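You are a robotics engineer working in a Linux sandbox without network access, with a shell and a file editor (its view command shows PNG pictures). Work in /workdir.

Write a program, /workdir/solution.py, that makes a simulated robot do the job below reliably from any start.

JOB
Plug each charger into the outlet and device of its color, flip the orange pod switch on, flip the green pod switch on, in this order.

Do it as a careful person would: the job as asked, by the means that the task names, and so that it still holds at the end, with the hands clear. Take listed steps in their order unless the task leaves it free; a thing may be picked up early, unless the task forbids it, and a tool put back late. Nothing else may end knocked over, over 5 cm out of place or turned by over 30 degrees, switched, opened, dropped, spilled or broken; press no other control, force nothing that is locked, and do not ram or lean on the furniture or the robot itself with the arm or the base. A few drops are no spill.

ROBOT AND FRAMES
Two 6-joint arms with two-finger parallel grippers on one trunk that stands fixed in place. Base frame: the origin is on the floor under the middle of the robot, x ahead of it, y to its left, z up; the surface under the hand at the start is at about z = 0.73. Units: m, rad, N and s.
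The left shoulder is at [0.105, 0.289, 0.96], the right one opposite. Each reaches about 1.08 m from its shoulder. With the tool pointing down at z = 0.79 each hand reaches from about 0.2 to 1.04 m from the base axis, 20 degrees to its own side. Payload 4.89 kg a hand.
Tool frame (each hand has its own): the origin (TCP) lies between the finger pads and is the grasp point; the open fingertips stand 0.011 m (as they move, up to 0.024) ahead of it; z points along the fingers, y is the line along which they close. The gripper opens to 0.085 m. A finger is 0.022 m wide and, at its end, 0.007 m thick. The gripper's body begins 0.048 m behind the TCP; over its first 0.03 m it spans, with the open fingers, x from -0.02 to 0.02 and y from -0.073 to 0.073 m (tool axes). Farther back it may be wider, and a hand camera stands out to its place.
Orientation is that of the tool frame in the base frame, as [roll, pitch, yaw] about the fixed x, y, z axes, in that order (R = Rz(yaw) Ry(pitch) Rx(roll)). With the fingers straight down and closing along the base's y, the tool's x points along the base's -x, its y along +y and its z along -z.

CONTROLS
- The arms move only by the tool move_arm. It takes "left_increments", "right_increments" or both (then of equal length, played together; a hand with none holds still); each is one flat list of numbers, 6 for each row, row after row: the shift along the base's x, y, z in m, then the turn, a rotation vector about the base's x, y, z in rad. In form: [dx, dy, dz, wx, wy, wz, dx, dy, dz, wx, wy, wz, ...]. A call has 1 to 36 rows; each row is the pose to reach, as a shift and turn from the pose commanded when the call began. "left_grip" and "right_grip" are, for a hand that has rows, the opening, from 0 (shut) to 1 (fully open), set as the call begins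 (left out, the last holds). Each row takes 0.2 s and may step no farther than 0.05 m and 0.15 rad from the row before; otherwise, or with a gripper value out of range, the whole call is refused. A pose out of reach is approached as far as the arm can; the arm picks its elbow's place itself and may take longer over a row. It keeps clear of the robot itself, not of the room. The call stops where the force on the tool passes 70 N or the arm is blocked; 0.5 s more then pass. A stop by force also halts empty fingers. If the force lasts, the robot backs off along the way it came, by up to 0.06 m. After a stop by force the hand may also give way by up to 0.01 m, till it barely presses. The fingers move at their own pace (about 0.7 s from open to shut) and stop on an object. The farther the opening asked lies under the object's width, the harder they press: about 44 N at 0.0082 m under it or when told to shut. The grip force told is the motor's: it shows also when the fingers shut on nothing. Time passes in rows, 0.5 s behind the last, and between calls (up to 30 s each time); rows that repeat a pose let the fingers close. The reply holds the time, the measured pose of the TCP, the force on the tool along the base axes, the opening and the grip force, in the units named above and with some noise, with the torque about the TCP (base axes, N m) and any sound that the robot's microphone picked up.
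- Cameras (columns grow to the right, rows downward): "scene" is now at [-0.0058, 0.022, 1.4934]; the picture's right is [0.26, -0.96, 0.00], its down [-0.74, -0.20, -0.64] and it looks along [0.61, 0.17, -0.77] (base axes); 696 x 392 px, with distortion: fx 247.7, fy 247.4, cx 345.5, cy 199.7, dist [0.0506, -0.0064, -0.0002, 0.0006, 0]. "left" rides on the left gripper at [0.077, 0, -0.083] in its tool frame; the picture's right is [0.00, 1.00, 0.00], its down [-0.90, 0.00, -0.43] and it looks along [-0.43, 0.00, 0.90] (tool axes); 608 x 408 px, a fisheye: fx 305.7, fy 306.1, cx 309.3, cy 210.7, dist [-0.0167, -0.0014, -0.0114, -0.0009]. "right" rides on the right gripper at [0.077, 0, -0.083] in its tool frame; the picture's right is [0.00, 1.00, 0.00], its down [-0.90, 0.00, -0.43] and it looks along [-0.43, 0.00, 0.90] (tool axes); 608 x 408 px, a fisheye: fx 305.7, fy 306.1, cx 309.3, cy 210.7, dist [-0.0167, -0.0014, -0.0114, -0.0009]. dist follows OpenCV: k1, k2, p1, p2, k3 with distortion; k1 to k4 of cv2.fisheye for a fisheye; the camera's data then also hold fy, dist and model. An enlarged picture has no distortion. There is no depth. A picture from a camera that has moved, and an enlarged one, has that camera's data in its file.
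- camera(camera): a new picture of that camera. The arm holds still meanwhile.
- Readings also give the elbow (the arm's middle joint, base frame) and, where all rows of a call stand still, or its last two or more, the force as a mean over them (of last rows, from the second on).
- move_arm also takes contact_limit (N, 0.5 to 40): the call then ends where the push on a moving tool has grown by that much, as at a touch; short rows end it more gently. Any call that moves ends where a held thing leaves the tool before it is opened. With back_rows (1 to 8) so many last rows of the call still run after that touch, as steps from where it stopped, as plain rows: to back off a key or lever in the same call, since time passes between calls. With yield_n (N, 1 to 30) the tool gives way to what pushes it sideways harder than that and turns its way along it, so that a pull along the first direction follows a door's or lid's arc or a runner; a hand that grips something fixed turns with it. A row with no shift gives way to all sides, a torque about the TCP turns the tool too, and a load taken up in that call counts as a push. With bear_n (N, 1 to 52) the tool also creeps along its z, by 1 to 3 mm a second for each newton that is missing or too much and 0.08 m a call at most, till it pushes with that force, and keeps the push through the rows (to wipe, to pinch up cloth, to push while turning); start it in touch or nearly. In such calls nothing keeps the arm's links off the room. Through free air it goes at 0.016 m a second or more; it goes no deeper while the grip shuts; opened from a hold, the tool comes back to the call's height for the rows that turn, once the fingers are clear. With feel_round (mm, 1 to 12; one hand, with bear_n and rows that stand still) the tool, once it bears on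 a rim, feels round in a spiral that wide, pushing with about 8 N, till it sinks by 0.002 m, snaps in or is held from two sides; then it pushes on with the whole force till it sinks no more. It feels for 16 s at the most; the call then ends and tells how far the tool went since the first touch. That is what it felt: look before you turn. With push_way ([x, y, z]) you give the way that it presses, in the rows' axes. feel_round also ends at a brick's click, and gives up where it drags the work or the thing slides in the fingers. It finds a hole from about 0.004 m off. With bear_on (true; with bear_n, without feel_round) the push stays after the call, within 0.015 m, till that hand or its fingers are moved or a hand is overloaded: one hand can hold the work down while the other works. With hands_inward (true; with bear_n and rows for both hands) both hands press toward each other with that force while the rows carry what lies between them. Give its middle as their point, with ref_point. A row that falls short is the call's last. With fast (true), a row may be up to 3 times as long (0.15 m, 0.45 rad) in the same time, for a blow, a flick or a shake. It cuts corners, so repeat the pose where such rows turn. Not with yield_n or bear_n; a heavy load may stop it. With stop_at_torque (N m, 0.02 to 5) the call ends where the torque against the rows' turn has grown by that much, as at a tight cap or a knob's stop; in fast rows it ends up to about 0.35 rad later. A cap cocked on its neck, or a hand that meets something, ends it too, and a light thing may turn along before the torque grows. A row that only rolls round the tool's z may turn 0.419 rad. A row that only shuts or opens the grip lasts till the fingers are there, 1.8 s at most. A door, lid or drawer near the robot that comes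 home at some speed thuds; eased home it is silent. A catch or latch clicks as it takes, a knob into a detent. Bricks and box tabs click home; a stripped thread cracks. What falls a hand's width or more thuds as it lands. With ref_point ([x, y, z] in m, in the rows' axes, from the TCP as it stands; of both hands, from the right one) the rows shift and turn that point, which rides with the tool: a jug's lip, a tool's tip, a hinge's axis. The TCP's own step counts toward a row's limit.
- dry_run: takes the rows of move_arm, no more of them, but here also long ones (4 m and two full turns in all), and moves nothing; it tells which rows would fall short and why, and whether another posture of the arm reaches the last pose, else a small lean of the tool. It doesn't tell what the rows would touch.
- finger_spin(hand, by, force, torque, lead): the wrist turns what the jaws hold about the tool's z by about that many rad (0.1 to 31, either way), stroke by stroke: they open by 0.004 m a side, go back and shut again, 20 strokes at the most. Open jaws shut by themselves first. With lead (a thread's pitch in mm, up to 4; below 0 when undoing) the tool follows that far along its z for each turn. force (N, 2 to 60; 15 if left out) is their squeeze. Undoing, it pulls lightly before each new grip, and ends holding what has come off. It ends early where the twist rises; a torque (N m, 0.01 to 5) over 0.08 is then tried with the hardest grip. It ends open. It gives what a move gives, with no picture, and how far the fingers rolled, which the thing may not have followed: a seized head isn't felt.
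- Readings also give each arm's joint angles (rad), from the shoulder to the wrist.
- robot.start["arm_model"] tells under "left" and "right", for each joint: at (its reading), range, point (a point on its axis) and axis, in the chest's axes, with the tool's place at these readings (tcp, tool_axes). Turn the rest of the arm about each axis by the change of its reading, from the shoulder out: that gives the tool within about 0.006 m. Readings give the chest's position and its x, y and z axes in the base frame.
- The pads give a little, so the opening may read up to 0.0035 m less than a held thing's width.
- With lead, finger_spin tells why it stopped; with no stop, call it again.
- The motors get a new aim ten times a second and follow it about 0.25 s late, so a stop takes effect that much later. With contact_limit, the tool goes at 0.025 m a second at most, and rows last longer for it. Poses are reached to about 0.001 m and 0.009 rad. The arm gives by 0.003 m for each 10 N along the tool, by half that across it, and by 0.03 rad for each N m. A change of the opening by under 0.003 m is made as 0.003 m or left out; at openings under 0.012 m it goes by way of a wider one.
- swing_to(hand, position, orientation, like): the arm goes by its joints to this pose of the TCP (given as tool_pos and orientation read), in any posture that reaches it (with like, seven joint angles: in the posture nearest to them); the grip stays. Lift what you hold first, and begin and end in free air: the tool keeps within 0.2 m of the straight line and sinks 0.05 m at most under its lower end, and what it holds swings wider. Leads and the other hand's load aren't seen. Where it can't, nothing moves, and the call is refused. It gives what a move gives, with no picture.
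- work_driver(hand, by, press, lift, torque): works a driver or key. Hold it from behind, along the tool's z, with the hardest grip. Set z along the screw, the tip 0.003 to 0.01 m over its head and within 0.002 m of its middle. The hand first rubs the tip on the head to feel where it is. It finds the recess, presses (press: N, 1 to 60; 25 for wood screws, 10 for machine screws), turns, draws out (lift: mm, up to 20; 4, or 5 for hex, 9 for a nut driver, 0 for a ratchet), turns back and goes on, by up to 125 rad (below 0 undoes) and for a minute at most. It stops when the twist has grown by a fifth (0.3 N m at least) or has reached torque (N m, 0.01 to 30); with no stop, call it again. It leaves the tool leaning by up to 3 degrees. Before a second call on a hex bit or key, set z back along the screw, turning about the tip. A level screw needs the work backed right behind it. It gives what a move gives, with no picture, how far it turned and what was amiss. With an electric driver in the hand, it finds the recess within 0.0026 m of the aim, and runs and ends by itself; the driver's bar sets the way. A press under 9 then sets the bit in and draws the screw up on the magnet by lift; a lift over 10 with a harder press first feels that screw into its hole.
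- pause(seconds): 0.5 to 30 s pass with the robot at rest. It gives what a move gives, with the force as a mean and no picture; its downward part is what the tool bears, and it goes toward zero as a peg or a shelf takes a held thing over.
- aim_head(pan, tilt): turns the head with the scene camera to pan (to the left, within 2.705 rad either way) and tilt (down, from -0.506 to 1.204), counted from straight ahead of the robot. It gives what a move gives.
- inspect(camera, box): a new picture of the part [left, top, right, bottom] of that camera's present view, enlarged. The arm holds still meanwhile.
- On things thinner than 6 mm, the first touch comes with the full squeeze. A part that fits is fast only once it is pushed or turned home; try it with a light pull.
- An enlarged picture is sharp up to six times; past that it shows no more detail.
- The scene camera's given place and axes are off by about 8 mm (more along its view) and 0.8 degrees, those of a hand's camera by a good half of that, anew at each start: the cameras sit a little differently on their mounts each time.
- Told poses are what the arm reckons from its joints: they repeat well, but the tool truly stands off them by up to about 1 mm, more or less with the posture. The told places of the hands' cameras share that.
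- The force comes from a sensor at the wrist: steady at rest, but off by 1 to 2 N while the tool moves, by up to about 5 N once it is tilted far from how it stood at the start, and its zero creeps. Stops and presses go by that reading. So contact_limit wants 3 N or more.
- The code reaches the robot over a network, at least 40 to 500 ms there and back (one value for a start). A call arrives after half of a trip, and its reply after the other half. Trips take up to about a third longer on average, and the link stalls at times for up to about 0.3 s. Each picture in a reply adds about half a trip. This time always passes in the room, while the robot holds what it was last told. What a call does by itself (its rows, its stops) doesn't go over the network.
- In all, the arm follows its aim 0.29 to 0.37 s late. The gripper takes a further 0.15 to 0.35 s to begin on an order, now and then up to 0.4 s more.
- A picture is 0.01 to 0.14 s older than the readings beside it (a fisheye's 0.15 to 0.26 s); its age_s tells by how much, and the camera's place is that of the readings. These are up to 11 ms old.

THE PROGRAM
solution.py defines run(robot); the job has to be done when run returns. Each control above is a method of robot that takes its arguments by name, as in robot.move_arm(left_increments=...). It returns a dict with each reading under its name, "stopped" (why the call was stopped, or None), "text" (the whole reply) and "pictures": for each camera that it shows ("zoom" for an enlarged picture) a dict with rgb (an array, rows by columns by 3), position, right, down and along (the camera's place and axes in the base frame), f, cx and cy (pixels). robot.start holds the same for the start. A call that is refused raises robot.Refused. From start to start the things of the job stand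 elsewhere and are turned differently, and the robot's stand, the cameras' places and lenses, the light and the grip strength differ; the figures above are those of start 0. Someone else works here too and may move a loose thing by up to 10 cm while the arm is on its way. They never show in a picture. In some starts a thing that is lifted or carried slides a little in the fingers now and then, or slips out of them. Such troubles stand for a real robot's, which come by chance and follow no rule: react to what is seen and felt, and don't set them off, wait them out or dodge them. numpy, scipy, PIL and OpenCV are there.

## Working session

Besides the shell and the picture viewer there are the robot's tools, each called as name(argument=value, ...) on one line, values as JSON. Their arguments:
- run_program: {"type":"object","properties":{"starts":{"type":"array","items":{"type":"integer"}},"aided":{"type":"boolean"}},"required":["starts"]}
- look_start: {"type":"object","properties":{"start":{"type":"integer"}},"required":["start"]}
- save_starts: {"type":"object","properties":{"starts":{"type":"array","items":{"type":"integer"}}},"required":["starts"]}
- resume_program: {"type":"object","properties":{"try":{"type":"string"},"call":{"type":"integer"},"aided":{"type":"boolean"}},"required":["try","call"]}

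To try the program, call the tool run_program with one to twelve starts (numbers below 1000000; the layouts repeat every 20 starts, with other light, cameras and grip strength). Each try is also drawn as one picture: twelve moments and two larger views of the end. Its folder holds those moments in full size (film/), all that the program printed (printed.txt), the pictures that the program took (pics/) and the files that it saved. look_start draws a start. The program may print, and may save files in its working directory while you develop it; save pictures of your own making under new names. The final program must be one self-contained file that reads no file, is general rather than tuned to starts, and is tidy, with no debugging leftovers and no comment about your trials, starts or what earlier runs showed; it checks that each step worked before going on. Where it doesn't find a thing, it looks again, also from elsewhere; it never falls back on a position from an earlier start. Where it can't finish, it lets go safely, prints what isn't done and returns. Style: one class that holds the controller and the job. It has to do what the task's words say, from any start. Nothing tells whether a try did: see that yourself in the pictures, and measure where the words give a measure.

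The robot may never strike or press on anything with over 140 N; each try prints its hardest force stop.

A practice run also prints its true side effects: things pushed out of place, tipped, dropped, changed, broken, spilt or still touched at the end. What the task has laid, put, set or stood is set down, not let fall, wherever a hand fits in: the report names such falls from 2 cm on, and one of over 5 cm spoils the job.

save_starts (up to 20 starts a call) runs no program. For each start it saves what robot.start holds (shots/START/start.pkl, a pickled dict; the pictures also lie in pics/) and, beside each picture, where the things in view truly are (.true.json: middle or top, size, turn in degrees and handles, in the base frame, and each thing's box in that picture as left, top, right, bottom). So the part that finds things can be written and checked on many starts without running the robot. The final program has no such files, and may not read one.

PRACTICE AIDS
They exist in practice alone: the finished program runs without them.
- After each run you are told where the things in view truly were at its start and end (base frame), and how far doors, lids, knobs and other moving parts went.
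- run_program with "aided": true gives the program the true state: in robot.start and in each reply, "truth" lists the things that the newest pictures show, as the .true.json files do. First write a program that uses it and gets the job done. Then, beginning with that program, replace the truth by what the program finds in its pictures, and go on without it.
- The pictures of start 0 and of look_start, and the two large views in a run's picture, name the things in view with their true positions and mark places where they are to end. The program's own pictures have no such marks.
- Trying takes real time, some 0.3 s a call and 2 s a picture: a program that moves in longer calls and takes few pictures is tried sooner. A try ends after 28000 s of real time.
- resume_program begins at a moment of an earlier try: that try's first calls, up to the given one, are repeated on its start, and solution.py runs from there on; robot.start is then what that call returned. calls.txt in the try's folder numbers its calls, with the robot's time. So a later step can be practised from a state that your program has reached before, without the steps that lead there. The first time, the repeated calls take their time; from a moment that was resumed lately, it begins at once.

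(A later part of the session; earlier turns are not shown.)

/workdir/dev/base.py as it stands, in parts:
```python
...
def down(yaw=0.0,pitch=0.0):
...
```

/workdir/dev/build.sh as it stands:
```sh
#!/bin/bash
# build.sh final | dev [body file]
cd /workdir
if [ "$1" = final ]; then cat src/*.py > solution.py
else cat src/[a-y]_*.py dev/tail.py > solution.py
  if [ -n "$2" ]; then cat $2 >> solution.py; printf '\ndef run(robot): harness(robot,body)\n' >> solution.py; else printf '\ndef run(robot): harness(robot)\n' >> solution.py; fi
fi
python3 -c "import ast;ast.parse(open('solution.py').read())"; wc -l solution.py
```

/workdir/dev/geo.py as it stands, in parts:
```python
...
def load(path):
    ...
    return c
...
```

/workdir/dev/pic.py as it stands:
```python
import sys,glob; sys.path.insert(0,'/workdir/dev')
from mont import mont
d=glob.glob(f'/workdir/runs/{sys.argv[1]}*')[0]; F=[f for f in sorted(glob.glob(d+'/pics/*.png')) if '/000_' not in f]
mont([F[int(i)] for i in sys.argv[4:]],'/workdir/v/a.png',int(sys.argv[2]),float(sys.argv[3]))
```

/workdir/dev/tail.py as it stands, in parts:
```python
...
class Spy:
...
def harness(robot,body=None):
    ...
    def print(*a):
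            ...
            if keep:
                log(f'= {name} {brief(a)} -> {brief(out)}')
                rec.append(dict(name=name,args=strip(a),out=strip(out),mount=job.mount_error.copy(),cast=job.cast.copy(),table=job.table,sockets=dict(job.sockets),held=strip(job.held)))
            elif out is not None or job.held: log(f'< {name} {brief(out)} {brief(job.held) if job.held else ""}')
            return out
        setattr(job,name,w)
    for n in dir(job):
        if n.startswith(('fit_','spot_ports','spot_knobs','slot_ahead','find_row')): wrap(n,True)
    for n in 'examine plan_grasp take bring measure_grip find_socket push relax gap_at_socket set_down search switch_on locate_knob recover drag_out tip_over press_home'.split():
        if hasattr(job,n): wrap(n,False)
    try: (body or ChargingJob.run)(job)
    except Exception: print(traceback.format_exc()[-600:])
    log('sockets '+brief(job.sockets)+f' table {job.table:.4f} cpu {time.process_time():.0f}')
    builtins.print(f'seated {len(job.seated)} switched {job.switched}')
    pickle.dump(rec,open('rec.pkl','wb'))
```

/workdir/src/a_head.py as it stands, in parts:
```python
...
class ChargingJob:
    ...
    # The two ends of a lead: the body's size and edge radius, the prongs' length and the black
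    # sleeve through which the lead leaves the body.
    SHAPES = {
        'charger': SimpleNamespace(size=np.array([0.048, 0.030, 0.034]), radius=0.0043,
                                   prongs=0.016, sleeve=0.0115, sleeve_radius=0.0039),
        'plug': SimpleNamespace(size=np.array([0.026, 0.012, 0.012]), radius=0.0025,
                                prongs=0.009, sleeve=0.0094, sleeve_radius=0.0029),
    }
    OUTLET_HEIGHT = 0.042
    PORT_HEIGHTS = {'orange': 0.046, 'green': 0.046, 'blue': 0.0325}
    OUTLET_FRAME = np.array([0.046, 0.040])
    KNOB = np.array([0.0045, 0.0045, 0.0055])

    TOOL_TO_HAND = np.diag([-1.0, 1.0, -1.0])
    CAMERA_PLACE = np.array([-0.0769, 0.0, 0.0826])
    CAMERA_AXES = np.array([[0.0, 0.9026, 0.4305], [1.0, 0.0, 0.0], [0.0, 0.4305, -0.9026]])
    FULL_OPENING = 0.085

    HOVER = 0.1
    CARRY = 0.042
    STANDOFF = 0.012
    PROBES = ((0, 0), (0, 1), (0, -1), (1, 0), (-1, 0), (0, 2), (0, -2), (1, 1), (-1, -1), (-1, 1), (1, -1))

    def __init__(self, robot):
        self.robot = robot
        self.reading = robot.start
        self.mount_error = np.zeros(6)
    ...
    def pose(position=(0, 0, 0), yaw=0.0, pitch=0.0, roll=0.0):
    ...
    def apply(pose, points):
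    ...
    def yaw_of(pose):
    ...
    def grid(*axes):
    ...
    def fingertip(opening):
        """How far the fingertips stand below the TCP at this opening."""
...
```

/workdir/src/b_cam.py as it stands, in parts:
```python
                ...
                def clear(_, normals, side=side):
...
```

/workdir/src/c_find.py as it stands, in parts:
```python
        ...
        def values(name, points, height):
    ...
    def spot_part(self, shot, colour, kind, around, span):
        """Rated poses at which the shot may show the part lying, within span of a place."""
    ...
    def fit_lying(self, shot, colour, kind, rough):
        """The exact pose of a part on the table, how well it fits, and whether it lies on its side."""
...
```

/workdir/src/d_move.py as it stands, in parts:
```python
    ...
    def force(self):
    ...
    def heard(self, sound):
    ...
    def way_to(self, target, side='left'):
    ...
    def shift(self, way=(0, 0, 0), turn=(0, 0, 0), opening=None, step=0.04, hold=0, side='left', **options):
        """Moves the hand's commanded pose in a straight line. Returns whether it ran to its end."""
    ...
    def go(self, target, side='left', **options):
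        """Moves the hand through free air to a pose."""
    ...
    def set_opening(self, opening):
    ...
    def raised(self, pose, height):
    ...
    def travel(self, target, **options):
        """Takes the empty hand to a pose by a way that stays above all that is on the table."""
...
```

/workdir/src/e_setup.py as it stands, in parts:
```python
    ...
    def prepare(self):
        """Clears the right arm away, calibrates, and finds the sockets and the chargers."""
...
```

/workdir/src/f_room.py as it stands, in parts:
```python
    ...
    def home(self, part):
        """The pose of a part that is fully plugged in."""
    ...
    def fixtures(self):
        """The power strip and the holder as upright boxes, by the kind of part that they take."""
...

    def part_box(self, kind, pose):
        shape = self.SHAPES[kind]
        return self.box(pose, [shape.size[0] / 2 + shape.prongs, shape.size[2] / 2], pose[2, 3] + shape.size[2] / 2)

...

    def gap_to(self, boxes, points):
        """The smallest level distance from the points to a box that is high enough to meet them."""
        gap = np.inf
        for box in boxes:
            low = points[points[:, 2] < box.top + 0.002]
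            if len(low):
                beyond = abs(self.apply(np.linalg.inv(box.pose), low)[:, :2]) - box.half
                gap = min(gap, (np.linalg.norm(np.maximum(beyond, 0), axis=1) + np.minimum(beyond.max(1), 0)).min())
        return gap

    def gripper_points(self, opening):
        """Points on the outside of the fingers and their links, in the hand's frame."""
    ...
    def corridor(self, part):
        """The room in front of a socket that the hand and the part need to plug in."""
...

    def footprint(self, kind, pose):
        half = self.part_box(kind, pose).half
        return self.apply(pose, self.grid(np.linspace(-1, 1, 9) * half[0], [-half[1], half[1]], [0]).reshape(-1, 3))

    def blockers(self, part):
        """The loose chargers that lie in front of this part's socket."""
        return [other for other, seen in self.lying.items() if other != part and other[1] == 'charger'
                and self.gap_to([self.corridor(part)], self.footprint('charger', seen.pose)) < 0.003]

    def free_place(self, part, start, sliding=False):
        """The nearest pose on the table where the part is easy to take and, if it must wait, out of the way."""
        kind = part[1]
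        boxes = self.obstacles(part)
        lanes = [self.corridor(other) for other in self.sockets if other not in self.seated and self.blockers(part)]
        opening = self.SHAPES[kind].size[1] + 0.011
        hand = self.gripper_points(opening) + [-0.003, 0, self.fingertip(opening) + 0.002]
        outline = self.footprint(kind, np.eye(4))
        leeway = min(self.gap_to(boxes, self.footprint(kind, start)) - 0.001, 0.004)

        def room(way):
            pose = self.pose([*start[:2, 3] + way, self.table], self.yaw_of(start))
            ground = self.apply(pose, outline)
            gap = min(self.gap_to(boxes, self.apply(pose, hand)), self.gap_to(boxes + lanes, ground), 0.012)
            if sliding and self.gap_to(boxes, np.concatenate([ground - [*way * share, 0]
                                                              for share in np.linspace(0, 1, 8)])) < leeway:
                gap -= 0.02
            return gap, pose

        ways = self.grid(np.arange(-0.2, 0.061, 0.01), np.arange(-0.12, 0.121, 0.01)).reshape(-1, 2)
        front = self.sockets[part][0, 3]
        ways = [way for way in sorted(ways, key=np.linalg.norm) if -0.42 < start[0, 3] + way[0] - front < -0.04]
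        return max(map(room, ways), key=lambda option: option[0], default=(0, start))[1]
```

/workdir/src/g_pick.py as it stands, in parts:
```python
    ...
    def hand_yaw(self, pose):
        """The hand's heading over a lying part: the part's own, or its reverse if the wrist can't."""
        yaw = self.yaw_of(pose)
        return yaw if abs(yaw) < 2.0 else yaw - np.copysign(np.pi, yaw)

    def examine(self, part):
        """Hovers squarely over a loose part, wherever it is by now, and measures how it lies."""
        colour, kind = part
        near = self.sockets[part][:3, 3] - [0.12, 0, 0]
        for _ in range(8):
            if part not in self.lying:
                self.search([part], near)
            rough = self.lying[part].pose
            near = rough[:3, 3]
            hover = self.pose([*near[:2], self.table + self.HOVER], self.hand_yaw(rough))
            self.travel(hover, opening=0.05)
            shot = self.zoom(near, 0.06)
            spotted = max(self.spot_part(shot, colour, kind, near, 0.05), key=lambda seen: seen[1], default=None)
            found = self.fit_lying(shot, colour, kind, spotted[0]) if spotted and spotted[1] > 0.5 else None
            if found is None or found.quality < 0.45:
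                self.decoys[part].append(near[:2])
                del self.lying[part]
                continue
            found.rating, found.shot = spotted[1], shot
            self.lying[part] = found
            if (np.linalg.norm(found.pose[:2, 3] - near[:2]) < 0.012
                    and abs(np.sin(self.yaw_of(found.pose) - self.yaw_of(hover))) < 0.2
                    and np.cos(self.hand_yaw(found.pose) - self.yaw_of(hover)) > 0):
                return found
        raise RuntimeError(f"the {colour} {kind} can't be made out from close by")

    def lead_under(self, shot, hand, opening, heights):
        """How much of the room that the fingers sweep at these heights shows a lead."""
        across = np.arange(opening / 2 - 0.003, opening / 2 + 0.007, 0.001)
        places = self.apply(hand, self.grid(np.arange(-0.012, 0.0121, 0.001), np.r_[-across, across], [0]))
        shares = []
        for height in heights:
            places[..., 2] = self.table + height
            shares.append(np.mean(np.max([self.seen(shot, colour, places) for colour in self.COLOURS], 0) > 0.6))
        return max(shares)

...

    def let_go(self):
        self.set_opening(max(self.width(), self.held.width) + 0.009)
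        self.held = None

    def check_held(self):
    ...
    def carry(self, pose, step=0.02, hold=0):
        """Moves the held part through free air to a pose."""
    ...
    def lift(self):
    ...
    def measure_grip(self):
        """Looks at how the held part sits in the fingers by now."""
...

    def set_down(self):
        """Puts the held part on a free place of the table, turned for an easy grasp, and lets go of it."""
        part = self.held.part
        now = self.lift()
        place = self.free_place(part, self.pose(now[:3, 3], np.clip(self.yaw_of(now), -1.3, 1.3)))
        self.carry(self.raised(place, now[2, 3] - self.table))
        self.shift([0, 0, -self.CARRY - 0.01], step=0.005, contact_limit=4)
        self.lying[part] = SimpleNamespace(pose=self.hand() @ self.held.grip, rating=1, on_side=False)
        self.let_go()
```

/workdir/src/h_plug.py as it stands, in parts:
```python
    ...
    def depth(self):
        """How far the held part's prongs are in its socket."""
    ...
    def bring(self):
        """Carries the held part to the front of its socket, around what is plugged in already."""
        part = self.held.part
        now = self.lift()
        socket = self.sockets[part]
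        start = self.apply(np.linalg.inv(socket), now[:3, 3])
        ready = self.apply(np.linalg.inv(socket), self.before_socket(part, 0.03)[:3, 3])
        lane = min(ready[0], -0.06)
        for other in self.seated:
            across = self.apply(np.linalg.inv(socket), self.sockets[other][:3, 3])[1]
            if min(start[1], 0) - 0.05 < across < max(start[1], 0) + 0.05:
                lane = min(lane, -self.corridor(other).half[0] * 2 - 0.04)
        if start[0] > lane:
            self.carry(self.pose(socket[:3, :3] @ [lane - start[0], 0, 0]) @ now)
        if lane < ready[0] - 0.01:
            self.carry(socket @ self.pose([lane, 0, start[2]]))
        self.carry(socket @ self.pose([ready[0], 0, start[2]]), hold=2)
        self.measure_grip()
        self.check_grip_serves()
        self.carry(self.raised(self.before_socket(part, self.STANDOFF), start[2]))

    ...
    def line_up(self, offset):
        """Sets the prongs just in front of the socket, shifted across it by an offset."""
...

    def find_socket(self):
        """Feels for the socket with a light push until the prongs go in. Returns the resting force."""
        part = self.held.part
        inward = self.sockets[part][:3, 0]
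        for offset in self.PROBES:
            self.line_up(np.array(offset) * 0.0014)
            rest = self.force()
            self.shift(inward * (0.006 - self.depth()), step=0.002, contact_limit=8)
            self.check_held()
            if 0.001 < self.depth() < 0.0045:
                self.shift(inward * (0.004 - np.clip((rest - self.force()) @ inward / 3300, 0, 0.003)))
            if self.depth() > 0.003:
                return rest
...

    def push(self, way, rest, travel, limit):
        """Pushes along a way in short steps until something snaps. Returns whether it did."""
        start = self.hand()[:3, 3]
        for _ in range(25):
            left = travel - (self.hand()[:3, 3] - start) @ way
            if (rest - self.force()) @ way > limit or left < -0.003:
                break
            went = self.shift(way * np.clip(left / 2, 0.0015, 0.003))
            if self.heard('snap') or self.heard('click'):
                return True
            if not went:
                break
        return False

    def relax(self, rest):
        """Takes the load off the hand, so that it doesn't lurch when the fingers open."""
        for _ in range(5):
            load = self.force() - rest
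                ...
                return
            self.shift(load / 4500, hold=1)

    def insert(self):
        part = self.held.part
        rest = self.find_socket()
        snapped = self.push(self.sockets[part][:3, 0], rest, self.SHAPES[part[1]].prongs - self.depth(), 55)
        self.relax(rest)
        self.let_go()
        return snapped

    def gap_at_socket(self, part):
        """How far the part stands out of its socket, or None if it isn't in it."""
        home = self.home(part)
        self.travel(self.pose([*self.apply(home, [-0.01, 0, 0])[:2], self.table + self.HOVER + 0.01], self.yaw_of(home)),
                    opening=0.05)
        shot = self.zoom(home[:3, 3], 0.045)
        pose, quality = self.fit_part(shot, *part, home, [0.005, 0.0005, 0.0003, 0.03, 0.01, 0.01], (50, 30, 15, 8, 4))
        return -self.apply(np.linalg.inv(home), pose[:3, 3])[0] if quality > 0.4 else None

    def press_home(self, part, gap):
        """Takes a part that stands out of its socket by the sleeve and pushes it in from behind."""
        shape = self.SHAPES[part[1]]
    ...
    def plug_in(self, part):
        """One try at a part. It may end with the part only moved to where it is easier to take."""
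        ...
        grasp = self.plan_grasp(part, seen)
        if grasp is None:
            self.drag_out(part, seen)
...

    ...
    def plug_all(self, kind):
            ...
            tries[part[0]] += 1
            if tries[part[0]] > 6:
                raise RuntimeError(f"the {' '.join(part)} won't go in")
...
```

```bash
cd /workdir; cat > dev/ed.py <<'E'
def sub(p,a,b):
    p='/workdir/'+p; s=open(p).read(); assert a in s,(p,a); open(p,'w').write(s.replace(a,b))
def between(p,a,b,new):
    p='/workdir/'+p; s=open(p).read(); i=s.index(a); k=s.index(b,i) if b else len(s); open(p,'w').write(s[:i]+new+s[k:])
E
cd dev; python3 - <<'E'
from ed import *
p='src/f_room.py'
between(p,"    def part_box","    def gap_to",'''    def part_boxes(self, kind, pose):
        """A part as two upright boxes: its body, and the slimmer line of its prongs and sleeve."""
        shape = self.SHAPES[kind]
        half = shape.size / 2
        return [self.box(pose, half[:2], pose[2, 3] + half[2]),
                self.box(pose, [half[0] + shape.prongs, half[1] / 2], pose[2, 3] + shape.sleeve_radius)]

    def obstacles(self, but):
        """All that stands on the table as upright boxes, but for one part."""
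        poses = {part: seen.pose for part, seen in self.lying.items()}
        poses.update({part: self.home(part) for part in self.seated})
        poses.pop(but, None)
        return [*self.fixtures().values(), *(box for part, pose in poses.items() for box in self.part_boxes(part[1], pose))]

''')
between(p,"    def footprint","    def blockers",'''    def footprint(self, kind, pose):
        """Points around a part's outline, seen from above."""
        return np.concatenate([self.apply(pose, self.grid(np.linspace(-1, 1, 7) * box.half[0],
                                                          [-box.half[1], box.half[1]], [0]).reshape(-1, 3))
                               for box in self.part_boxes(kind, pose)])

''')
between(p,"    def free_place",None,'''    def free_place(self, part, start, yaws, sliding=False):
        """The shortest level way to where the part is easy to take at these headings.

        A part that must wait for its own socket is also kept out of the way of the others.
        """
        kind = part[1]
        boxes = self.obstacles(part)
        lanes = [self.corridor(other) for other in self.sockets if other not in self.seated and self.blockers(part)]
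        opening = self.SHAPES[kind].size[1] + 0.011
        hand = self.gripper_points(opening) + [-0.003, 0, self.fingertip(opening) + 0.002]
        poses = [self.pose([*start[:2, 3], self.table], yaw) for yaw in yaws]
        hand = np.concatenate([self.apply(pose, hand) for pose in poses])
        outline = np.concatenate([self.footprint(kind, pose) for pose in poses])
        track = self.footprint(kind, poses[0])
        leeway = min(self.gap_to(boxes, track) - 0.001, 0.003)
        ways = self.grid(np.arange(-0.2, 0.061, 0.01), np.arange(-0.12, 0.121, 0.01), [0]).reshape(-1, 3)
        best = -np.inf, np.zeros(3)
        for way in sorted(ways, key=np.linalg.norm):
            if not -0.42 < start[0, 3] + way[0] - self.sockets[part][0, 3] < -0.04:
                continue
            room = min(self.gap_to(boxes, hand + way), self.gap_to(boxes + lanes, outline + way))
            if sliding and self.gap_to(boxes, np.concatenate([track + share * way
                                                              for share in np.linspace(0, 1, 8)])) < leeway:
                room = min(room, 0.012) - 0.02
            if room > best[0]:
                best = room, way
            if room > 0.012:
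                break
        return best[1]
''')
p='src/g_pick.py'
sub(p,"return yaw if abs(yaw) < 2.0 else","return yaw if -2.6 < yaw < 2.0 else")
sub(p,"""                    and np.cos(self.hand_yaw(found.pose) - self.yaw_of(hover)) > 0):
""","""                    and np.cos(self.hand_yaw(found.pose) - self.yaw_of(hover)) > 0):
                self.note_neighbours(shot, part)
""")
sub(p,"    def lead_under",'''    def note_neighbours(self, shot, part):
        """Corrects the places of the other loose parts of this kind that a close shot shows."""
        for other in [(colour, part[1]) for colour in self.COLOURS]:
            if other != part and other not in self.seated:
                for rough, rating in self.spot_part(shot, *other, self.lying[part].pose[:3, 3], 0.06)[:1]:
                    found = self.fit_lying(shot, *other, rough)
                    if rating > 0.8 and found.quality > 0.6:
                        found.rating = rating
                        self.lying[other] = found

    def lead_under''')
between(p,"    def lead_under","    def let_go",'''    def lead_under(self, shot, hand, opening):
        """Whether a lead lies where the fingers would come down."""
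        across = np.arange(opening / 2 - 0.002, opening / 2 + 0.007, 0.001)
        places = self.apply(hand, self.grid(np.arange(-0.012, 0.0121, 0.001), np.r_[-across, across], [0]))
        places[..., 2] = self.table + 0.002
        return np.mean(np.max([self.seen(shot, colour, places) for colour in self.COLOURS], 0) > 0.6) > 0.02

    def holds(self, kind, on_side):
        """Where a lying part can be pinched: the place along it, its width there and the tips' height."""
        shape = self.SHAPES[kind]
        half = shape.size / 2
        if kind == 'charger':
            body = itertools.product((-0.003, -0.010, 0.005, -0.018, 0.016), (0.0045, 0.010, 0.018, 0.024))
        else:
            body = itertools.product((-0.004, -0.009, 0.001, -0.016, 0.015), (0.0015, 0.0045))
        holds = [(along, shape.size[2 if on_side else 1], rise) for along, rise in body]
        holds.append((-half[0] - 0.0135, 2 * shape.sleeve_radius, half[2] - 0.005))
        if kind == 'plug':
            holds.append((-half[0] - shape.sleeve - 0.013, self.LEAD_WIDTH, 0.001))
        return holds

    def plan_grasp(self, part, seen):
        """The best grasp. A firm one is good enough to plug in with; the others serve to tow the part."""
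        half = self.SHAPES[part[1]].size / 2
        boxes = self.obstacles(part)
        yaw = self.hand_yaw(seen.pose)
        grasps = []
        for (along, width, rise), slack, roll in itertools.product(self.holds(part[1], seen.on_side), (0.011, 0.007),
                                                                   (0, -0.15, 0.15, -0.3, 0.3)):
            opening = width + slack + 0.5 * abs(roll) * width
            height = max(rise, (opening / 2 + 0.007) * abs(roll) + 0.001)
            hand = (self.pose([*self.apply(seen.pose, [along, 0, 0])[:2], self.table + height], yaw, roll=roll)
                    @ self.pose([0, 0, self.fingertip(width)]))
            gap = self.gap_to(boxes, self.apply(hand, self.gripper_points(opening)))
            firm = (yaw == self.yaw_of(seen.pose) and roll == 0 and rise < 0.012 and gap > 0.002
                    and -0.011 < along < half[0] - 0.011)
            cost = (10 * (not firm) + 3000 * max(0.004 - gap, 0) + 8 * self.missed[part].count(along)
                    + 2 * self.lead_under(seen.shot, hand, opening) * (1 + (rise < 0.004))
                    + 100 * (abs(along + 0.0035) + rise) + (slack < 0.01) + 15 * abs(roll))
            grasps.append(SimpleNamespace(hand=hand, opening=opening, width=width, along=along, firm=firm, cost=cost))
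        return min(grasps, key=lambda grasp: grasp.cost)

    def pinch(self, part, grasp):
        """Comes down on a lying part along the fingers and shuts them on it."""
        self.missed[part].append(grasp.along)
        back = (self.table + self.HOVER - 0.008 - grasp.hand[2, 3]) / grasp.hand[2, 2]
        self.go(grasp.hand @ self.pose([0, 0, back]), opening=grasp.opening, hold=3)
        self.shift(*self.way_to(grasp.hand), step=0.01, contact_limit=6)
        if self.hand()[2, 3] > grasp.hand[2, 3] + 0.003:
            raise RuntimeError('the fingers met something on their way down')
        self.set_opening(0)
        if self.width() < 0.5 * grasp.width:
            raise RuntimeError('the fingers shut on nothing')

    def take(self, part, seen, grasp):
        """Takes a lying part by its body."""
        size = self.SHAPES[part[1]].size
        self.pinch(part, grasp)
        width = self.width()
        on_side = seen.on_side and width > size[1:].mean()
        if not -0.0025 < width - size[2 if on_side else 1] < 0.0015:
            self.set_opening(grasp.opening)
            raise RuntimeError(f'the fingers shut on {1000 * width:.0f} mm')
        self.missed[part].clear()
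        self.held = SimpleNamespace(part=part, width=width, on_side=on_side,
                                    grip=np.linalg.inv(self.hand()) @ seen.pose)
        del self.lying[part]

    def tow(self, part, seen, grasp):
        """Slides a part over the table to where, and turned as, it can be taken firmly."""
        yaw = self.yaw_of(seen.pose)
        turn = 0.0 if self.hand_yaw(seen.pose) == yaw else np.copysign(1.3, yaw) - yaw
        way = self.free_place(part, seen.pose, yaw + np.linspace(0, turn, 4), sliding=True)
        self.pinch(part, grasp)
        self.shift([0, 0, 0.002])
        if self.shift(way, step=0.005, contact_limit=8) and turn:
            self.shift(turn=[0, 0, turn], step=0.025, contact_limit=8)
        self.shift([0, 0, -0.002])
        self.set_opening(self.width() + 0.009)
        seen.pose = self.hand() @ np.linalg.inv(grasp.hand) @ seen.pose

    def stand_up(self, part, seen):
        """Takes a charger that lies on its side by the sleeve and rolls it over its edge."""
        shape = self.SHAPES[part[1]]
        width = 2 * shape.sleeve_radius
        axis = self.pose(self.apply(seen.pose, [-shape.size[0] / 2 - 0.0135, 0, 0]), self.hand_yaw(seen.pose))
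        reach = self.pose([0, 0, self.fingertip(width) - 0.004])
        start, end = (axis @ self.pose(roll=roll) @ reach for roll in (0.6, -0.6))
        self.pinch(part, SimpleNamespace(hand=start, opening=width + 0.009, width=width, along=None))
        for roll in np.linspace(0.6, -0.6, 5):
            self.go(self.raised(axis @ self.pose(roll=roll) @ reach, 0.008), step=0.02)
        self.shift([0, 0, -0.006], step=0.002, contact_limit=4)
        self.set_opening(width + 0.012)
        self.shift(0.04 * end[:3, 2], step=0.008)

''')
sub(p,"""        place = self.free_place(part, self.pose(now[:3, 3], np.clip(self.yaw_of(now), -1.3, 1.3)))
        self.carry(self.raised(place, now[2, 3] - self.table))
""","""        self.carry(self.pose(now[:3, 3] + self.free_place(part, now, [self.yaw_of(now)]), self.yaw_of(now)))
""")
sub('src/a_head.py',"    OUTLET_HEIGHT =","    LEAD_WIDTH = 0.0033\n    OUTLET_HEIGHT =")
p='src/h_plug.py'
between(p,"    def find_socket","    def relax",'''    def push(self, way, rest, travel, limit):
        """Pushes along a way in short steps, up to a force, until something snaps. Returns whether it did."""
        start = self.hand()[:3, 3]
        for _ in range(25):
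            left = travel - (self.hand()[:3, 3] - start) @ way
            spare = limit - (rest - self.force()) @ way
            if spare < 2 or left < -0.003:
                break
            went = self.shift(way * np.clip(min(left / 2, spare / self.STIFFNESS), 0.0015, 0.003))
            if self.heard('snap') or self.heard('click'):
                return True
            if not went:
                break
        return False

''')
sub(p,"load / 4500","0.75 * load / self.STIFFNESS")
between(p,"    def insert","    def gap_at_socket",'''    def insert(self):
        """Feels for the socket with light pushes, then pushes the held part in. Returns whether it snapped."""
        part = self.held.part
        inward, prongs = self.sockets[part][:3, 0], self.SHAPES[part[1]].prongs
        for offset in self.PROBES:
            self.line_up(np.array(offset) * 0.0014)
            rest = self.force()
            self.shift(inward * (0.007 - self.depth()), step=0.002, contact_limit=8)
            self.check_held()
            snapped = self.depth() > 0 and self.push(inward, rest, prongs - self.depth(), 22)
            if snapped or self.depth() > 0.0033:
                snapped = snapped or self.push(inward, rest, prongs - self.depth(), 58)
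                self.relax(rest)
                self.let_go()
                return snapped
            self.shift(-inward * (0.003 + max(self.depth(), 0) + (rest - self.force()) @ inward / self.STIFFNESS))
        raise RuntimeError("the prongs don't find the socket")

''')
between(p,"        if grasp is None:","        self.measure_grip()\n        self.bring()",'''        if not grasp.firm or self.blockers(part):
            self.tow(part, seen, grasp)
            return
        self.take(part, seen, grasp)
        if self.held.on_side:
            self.let_go()
            self.lying[part] = seen
            self.stand_up(part, seen)
            return
''')
sub(p,"tries[part[0]] > 6","tries[part[0]] > 9")
sub('src/a_head.py',"    FULL_OPENING = 0.085\n","    FULL_OPENING = 0.085\n    STIFFNESS = 3300\n")
sub('src/i_switch.py',"/ 3300","/ self.STIFFNESS")
sub('dev/tail.py',"find_socket push","insert confirm push"); sub('dev/tail.py',"drag_out tip_over","tow stand_up")
E
cd ..; cat > dev/b_flip.py <<'E'
def body(job):
    job.prepare()
    part=('blue','charger')
    for k in range(2):
        seen=job.examine(part); job.stand_up(part,seen)
    job.plug_in(part)
    job.travel(job.pose([0.45,0.35,1.03]))
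E
dev/build.sh dev dev/b_flip.py
```

```text
1304 solution.py
```

run_program(starts=[67], aided=true)

```text
start 67: the program ran to its end; ended at 82 s after 60 calls; force stops 0; side effects: chg charger blue is still touched; picture: runs/012_start67/film.png
truly, at the start (base frame, m): orange charger lead middle [0.637, 0.249, 0.733]; orange charger middle [0.675, 0.506, 0.747], turned -21.0 degrees; orange charger plug middle [0.649, 0.001, 0.736], turned -165.0 degrees; green charger lead middle [0.637, 0.448, 0.733]; green charger middle [0.672, 0.698, 0.747], turned -16.0 degrees; green charger plug middle [0.689, 0.216, 0.736], turned -160.0 degrees; blue charger lead middle [0.476, 0.231, 0.733]; blue charger middle [0.445, 0.465, 0.747], turned -5.0 degrees; blue charger plug middle [0.552, 0.019, 0.736], turned -149.0 degrees; yellow gear middle [0.624, -0.142, 0.752], turned -90.0 degrees
truly, at the end (base frame, m): orange charger lead middle [0.637, 0.249, 0.733]; orange charger middle [0.675, 0.506, 0.747], turned -21.0 degrees; orange charger plug middle [0.649, 0.001, 0.736], turned -165.0 degrees; green charger lead middle [0.637, 0.448, 0.733]; green charger middle [0.672, 0.698, 0.747], turned -16.0 degrees; green charger plug middle [0.689, 0.216, 0.736], turned -160.0 degrees; blue charger lead middle [0.478, 0.23, 0.736]; blue charger middle [0.446, 0.465, 0.755], turned -4.0 degrees; blue charger plug middle [0.552, 0.019, 0.736], turned -149.0 degrees
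truly, parts that move: orange pod switch slides from 0 (shut) to 6 (open) mm: -0 at the start, -0 to -0 on the way, -0 at the end; green pod switch slides from 0 (shut) to 6 (open) mm: -0 at the start, -0 to -0 on the way, -0 at the end
body or ChargingJob.run)(job)
         ~~~~~~~~~~~~~~~~~~~~~~~~~^^^^^
  File "solution.py", line 1300, in body
    seen=job.examine(part); job.stand_up(part,seen)
                            ~~~~~~~~~~~~^^^^^^^^^^^
  File "solution.py", line 1280, in w
    out=fn(*a,**k)
  File "solution.py", line 958, in stand_up
    self.go(self.raised(axis @ self.pose(roll=roll) @ reach, 0.008), step=0.02)
    ~~~~~~~^^^^^^^^^^^^^^^^^^^^^^^^^^^^^^^^^^^^^^^^^^^^^^^^^^^^^^^^^^^^^^^^^^^^
  File "solution.py", line 546, in go
    raise RuntimeError('a pose is out of reach')
RuntimeError: a pose is out of reach

seated 0 switched []
```

```bash
cd /workdir; tail -13 runs/012_start67/log.txt | head -0; grep "^  #" runs/012_start67/log.txt | tail -9 | cut -c1-250; grep "^5[5-9]\|^60" runs/012_start67/calls.txt | tail -3 | cut -c1-300; python3 -c "
import pickle; d=pickle.load(open('shots/0/start.pkl','rb')); 
for j in d['arm_model']['left']['joints'] if 'joints' in d['arm_model']['left'] else d['arm_model']['left']: print(j)"
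```

```text
  #52 t70 d[-40.1, 4.2, -59.2, 6.9, -1.2, -2.9] {'contact_limit': 6} p[0.4537, 0.4246, 0.7636] o[2.545, 0.002, -1.665] F[0.1, -0.9, 0.4] w0.0172  
  #53 t73 d[0.0, 0.0, 0.0, 0.0, 0.0, 0.0] {'left_grip': 0.0} p[0.4537, 0.4245, 0.7637] o[2.545, 0.002, -1.665] F[-0.3, -1.6, 0.0] w0.008  
  #54 t74 d[-0.2, -0.2, 8.2, -1.7, 3.6, 2.1]  p[0.4541, 0.4245, 0.7721] o[2.537, -0.002, -1.665] F[0.4, -1.7, -0.3] w0.008  
  #55 t76 d[-6.0, 0.3, 2.4, -26.4, -303.5, 2.3]  p[0.4478, 0.4247, 0.7741] o[2.843, -0.002, -1.663] F[0.5, -1.0, -0.7] w0.008  
  #56 t77 d[-5.6, 0.6, 1.3, -25.5, -297.5, 0.4]  p[0.4419, 0.4258, 0.7757] o[3.138, 0.0, -1.663] F[-0.6, -0.2, -0.2] w0.008  
  #57 t79 d[-5.5, 0.1, -1.2, -27.9, -302.3, 0.1]  p[0.4367, 0.4254, 0.7744] o[-2.842, -0.002, -1.662] F[-0.4, -0.4, -0.7] w0.008  
  #58 t80 d[-5.7, 1.0, -2.5, -25.5, -299.3, -0.6]  p[0.435, 0.4262, 0.7742] o[-2.747, 0.001, -1.662] F[0.2, 1.0, -0.5] w0.008  
  #59 t81 d[-4.0, 0.2, -2.3, -19.8, -204.5, -1.0]  p[0.435, 0.4261, 0.7741] o[-2.747, 0.001, -1.662] F[0.1, 0.5, -0.5] w0.008  
  #60 t82 d[-4.0, 0.3, -2.2, -19.8, -204.5, -1.0]  p[0.435, 0.4261, 0.7741] o[-2.747, 0.001, -1.662] F[0.4, 0.6, -0.7] w0.008  
58 79.9 s move_arm
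59 80.9 s move_arm
60 81.9 s move_arm
at
range
point
axis
slides
tcp
tool_axes
```

```bash
cd /workdir/dev; python3 - <<'E'
from ed import *
p='src/f_room.py'
sub(p,"def free_place(self, part, start, yaws, sliding=False):","def free_place(self, part, start, yaws, rolls=(0,), sliding=False):")
sub(p,"easy to take at these headings.","easy to take at these headings and leans of the hand.")
sub(p,"np.concatenate([self.apply(pose, hand) for pose in poses])","np.concatenate([self.apply(pose @ self.pose(roll=roll), hand) for pose in poses for roll in rolls])")
p='src/g_pick.py'
between(p,"    def stand_up","    def let_go",'''    def stand_up(self):
        """Sets down a charger that was taken on its side, and rolls it over its edge by the sleeve."""
        part = self.held.part
        shape = self.SHAPES[part[1]]
        width = 2 * shape.sleeve_radius
        self.set_down(0.0, (-0.6, 0, 0.6))
        seen = self.examine(part)
        axis = self.pose(self.apply(seen.pose, [-shape.size[0] / 2 - 0.0135, 0, 0]), self.hand_yaw(seen.pose))
        hands = [axis @ self.pose(roll=roll) @ self.pose([0, 0, self.fingertip(width) - 0.004])
                 for roll in np.linspace(0.6, -0.6, 5)]
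        self.pinch(part, SimpleNamespace(hand=hands[0], opening=width + 0.009, width=width, along=None))
        for hand in hands:
            self.shift(*self.way_to(self.raised(hand, 0.008)), step=0.02)
        self.shift([0, 0, -0.006], step=0.002, contact_limit=4)
        self.set_opening(width + 0.012)
        self.shift(0.04 * self.hand()[:3, 2], step=0.008)

''')
between(p,"    def set_down","        self.shift([0, 0, -self.CARRY",'''    def set_down(self, yaw=None, rolls=(0,)):
        """Puts the held part on a free place of the table and lets go of it."""
        part = self.held.part
        now = self.lift()
        yaw = self.yaw_of(now) if yaw is None else yaw
        self.carry(self.pose(now[:3, 3] + self.free_place(part, now, [yaw], rolls), yaw))
''')
p='src/h_plug.py'
sub(p,"""            self.let_go()
            self.lying[part] = seen
            self.stand_up(part, seen)
""","""            self.stand_up()
""")
E
cd ..; cat > dev/b_flip.py <<'E'
def body(job):
    job.prepare()
    part=('blue','charger')
    seen=job.examine(part); job.take(part,seen,job.plan_grasp(part,seen)); job.stand_up()
    job.plug_in(part)
    job.plug_in(part)
    job.travel(job.pose([0.45,0.35,1.03]))
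E
dev/build.sh dev dev/b_flip.py
```

```text
1306 solution.py
```

run_program(starts=[67], aided=true)

```text
start 67: the program ran to its end; ended at 144 s after 93 calls; force stops 0; side effects: none; picture: runs/013_start67/film.png
truly, at the start (base frame, m): orange charger lead middle [0.637, 0.249, 0.733]; orange charger middle [0.675, 0.506, 0.747], turned -21.0 degrees; orange charger plug middle [0.649, 0.001, 0.736], turned -165.0 degrees; green charger lead middle [0.637, 0.448, 0.733]; green charger middle [0.672, 0.698, 0.747], turned -16.0 degrees; green charger plug middle [0.689, 0.216, 0.736], turned -160.0 degrees; blue charger lead middle [0.476, 0.231, 0.733]; blue charger middle [0.445, 0.465, 0.747], turned -5.0 degrees; blue charger plug middle [0.552, 0.019, 0.736], turned -149.0 degrees; yellow gear middle [0.624, -0.142, 0.752], turned -90.0 degrees
truly, at the end (base frame, m): orange charger lead middle [0.637, 0.249, 0.733]; orange charger middle [0.675, 0.506, 0.747], turned -21.0 degrees; orange charger plug middle [0.649, 0.001, 0.736], turned -165.0 degrees; green charger lead middle [0.637, 0.448, 0.733]; green charger middle [0.672, 0.698, 0.747], turned -16.0 degrees; green charger plug middle [0.689, 0.216, 0.736], turned -160.0 degrees; blue charger lead middle [0.413, 0.294, 0.738]; blue charger middle [0.448, 0.467, 0.745], turned -112.0 degrees; blue charger plug middle [0.517, 0.096, 0.736], turned -148.0 degrees
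truly, parts that move: orange pod switch slides from 0 (shut) to 6 (open) mm: -0 at the start, -0 to -0 on the way, -0 at the end; green pod switch slides from 0 (shut) to 6 (open) mm: -0 at the start, -0 to -0 on the way, -0 at the end
seated 0 switched []
```

```bash
cd /workdir; python3 dev/lg.py 013 66 200 | cut -c1-170; N=$(grep -o "fit_lying (pic[0-9]*" runs/013*/log.txt | grep -o "[0-9]*$" | uniq | tail -4 | tr '\n' ' '); python3 dev/pic.py 013 4 0.5 $N
```

```text
66 = fit_port ((pic21 pic22) blue <[719.2 88.8 763.3] ypr[-4.3 0.0 0.0]>) -> (<[719.0 88.8 763.5] ypr[-4.3 0.0 0.0]> 0.9565)
70 fit_lying pic23 blue charger {pose=<[445.7 462.7 747.6] ypr[84.8 0.0 0.0]> quality=0.8984 on_side=False} T[445 465 747] y-5.0 t90
73 < plan_grasp {hand=<[445.4 459.7 758.3] ypr[84.8 0.0 0.0]> opening=0.041 width=0.03 along=-0.003 firm=True cost=0.5} 
78 < take None grip=<[3.0 -0.1 -10.7] ypr[-0.1 0.1 -0.1]>}
79 > stand_up ()
80 > set_down (0 (-0.6 0 0.6))
83   #56 t81 d[0.0 0.0 -52.0 0.0 0.0 0.0] {contact_limit: 4} p[0.4428 0.4635 0.7583] o[3.14 0.003 3.138] F[0.0 0.4 0.4] w0.0299 stopped in row 11 (left hand): the force o
89 fit_lying pic24 blue charger {pose=<[445.8 463.2 747.6] ypr[0.0 0.0 0.0]> quality=0.8594 on_side=False} T[448 464 747] y-90.0 t90
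106 fit_lying pic25 blue charger {pose=<[446.3 465.6 745.6] ypr[6.7 0.0 0.0]> quality=0.9084 on_side=True} T[448 466 745] y-112.0 t90
109 < plan_grasp {hand=<[443.3 465.3 757.9] ypr[6.7 0.0 0.0]> opening=0.045 width=0.034 along=-0.003 firm=True cost=0.5} 
110 > tow ((blue charger) {pose=<[446.3, 465
122 fit_lying pic26 blue charger {pose=<[446.4 466.2 745.6] ypr[6.6 0.0 0.0]> quality=0.9084 on_side=True} T[448 467 745] y-112.0 t90
125 < plan_grasp {hand=<[436.5 465.0 757.9] ypr[6.6 0.0 0.0]> opening=0.045 width=0.034 along=-0.01 firm=True cost=1.1} 
126 > tow ((blue charger) {pose=<[446.4, 466
136 sockets {('orange' 'charger')=<[720.4 633.8 772.6] ypr[-0.2 0.0 0.0]> ('green' 'charger')=<[720.2 548.7 772.6] ypr[-0.2 0.0 0.0]> ('blue' 'charger')=<[719.8 463.9 772
137 
```

```bash
cd /workdir/dev; python3 - <<'E'
from ed import *
sub('src/g_pick.py',"        seen.pose = self.hand() @ np.linalg.inv(grasp.hand) @ seen.pose\n","        self.missed[part].clear()\n        seen.pose = self.hand() @ np.linalg.inv(grasp.hand) @ seen.pose\n")
E
cd ..; dev/build.sh dev dev/b_flip.py
```

```text
1307 solution.py
```

run_program(starts=[63], aided=true)

```text
start 63: the program ran to its end; ended at 217 s after 126 calls; force stops 0; side effects: none; picture: runs/014_start63/film.png
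truly, at the start (base frame, m): orange charger lead middle [0.639, 0.313, 0.733]; orange charger middle [0.661, 0.572, 0.747], turned -18.0 degrees; orange charger plug middle [0.665, 0.066, 0.736], turned -162.0 degrees; green charger lead middle [0.557, 0.25, 0.733]; green charger middle [0.58, 0.497, 0.747], turned -18.0 degrees; green charger plug middle [0.583, 0.015, 0.736], turned -162.0 degrees; blue charger lead middle [0.426, 0.155, 0.733]; blue charger middle [0.403, 0.39, 0.747], turned -7.0 degrees; blue charger plug middle [0.495, -0.059, 0.736], turned -151.0 degrees; yellow gear middle [0.624, -0.242, 0.752], turned -90.0 degrees; receiver module middle [0.678, -0.25, 0.755], turned -90.0 degrees; white gear middle [0.624, -0.31, 0.752], turned -90.0 degrees; battery pack middle [0.678, -0.31, 0.756], turned -90.0 degrees; drive housing middle [0.525, -0.32, 0.751], turned -90.0 degrees; red shaft gear middle [0.624, -0.378, 0.77], turned -90.0 degrees; drive motor middle [0.678, -0.37, 0.755], turned -90.0 degrees
truly, at the end (base frame, m): orange charger lead middle [0.639, 0.313, 0.733]; orange charger middle [0.661, 0.572, 0.747], turned -18.0 degrees; orange charger plug middle [0.665, 0.066, 0.736], turned -162.0 degrees; green charger lead middle [0.557, 0.25, 0.733]; green charger middle [0.58, 0.497, 0.747], turned -18.0 degrees; green charger plug middle [0.583, 0.015, 0.736], turned -162.0 degrees; blue charger lead middle [0.522, 0.228, 0.746]; blue charger middle [0.698, 0.365, 0.772], turned 90.0 degrees; blue charger plug middle [0.427, 0.021, 0.737], turned -20.0 degrees; red shaft gear middle [0.624, -0.378, 0.77], turned -90.0 degrees; drive housing middle [0.525, -0.32, 0.751], turned -90.0 degrees
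truly, parts that move: red mailer right inner wall turns from 90 (shut) to 0 (open) degrees: 0 at the start, 0 to 0 on the way, 0 at the end; orange pod switch slides from 0 (shut) to 6 (open) mm: -0 at the start, -0 to -0 on the way, -0 at the end; green pod switch slides from 0 (shut) to 6 (open) mm: -0 at the start, -0 to -0 on the way, -0 at the end; red mailer right front ear turns from 90 (shut) to 0 (open) degrees: -0 at the start, -0 to -0 on the way, -0 at the end
seated 1 switched []
```

```bash
cd /workdir; dev/build.sh dev
```

```text
1300 solution.py
```

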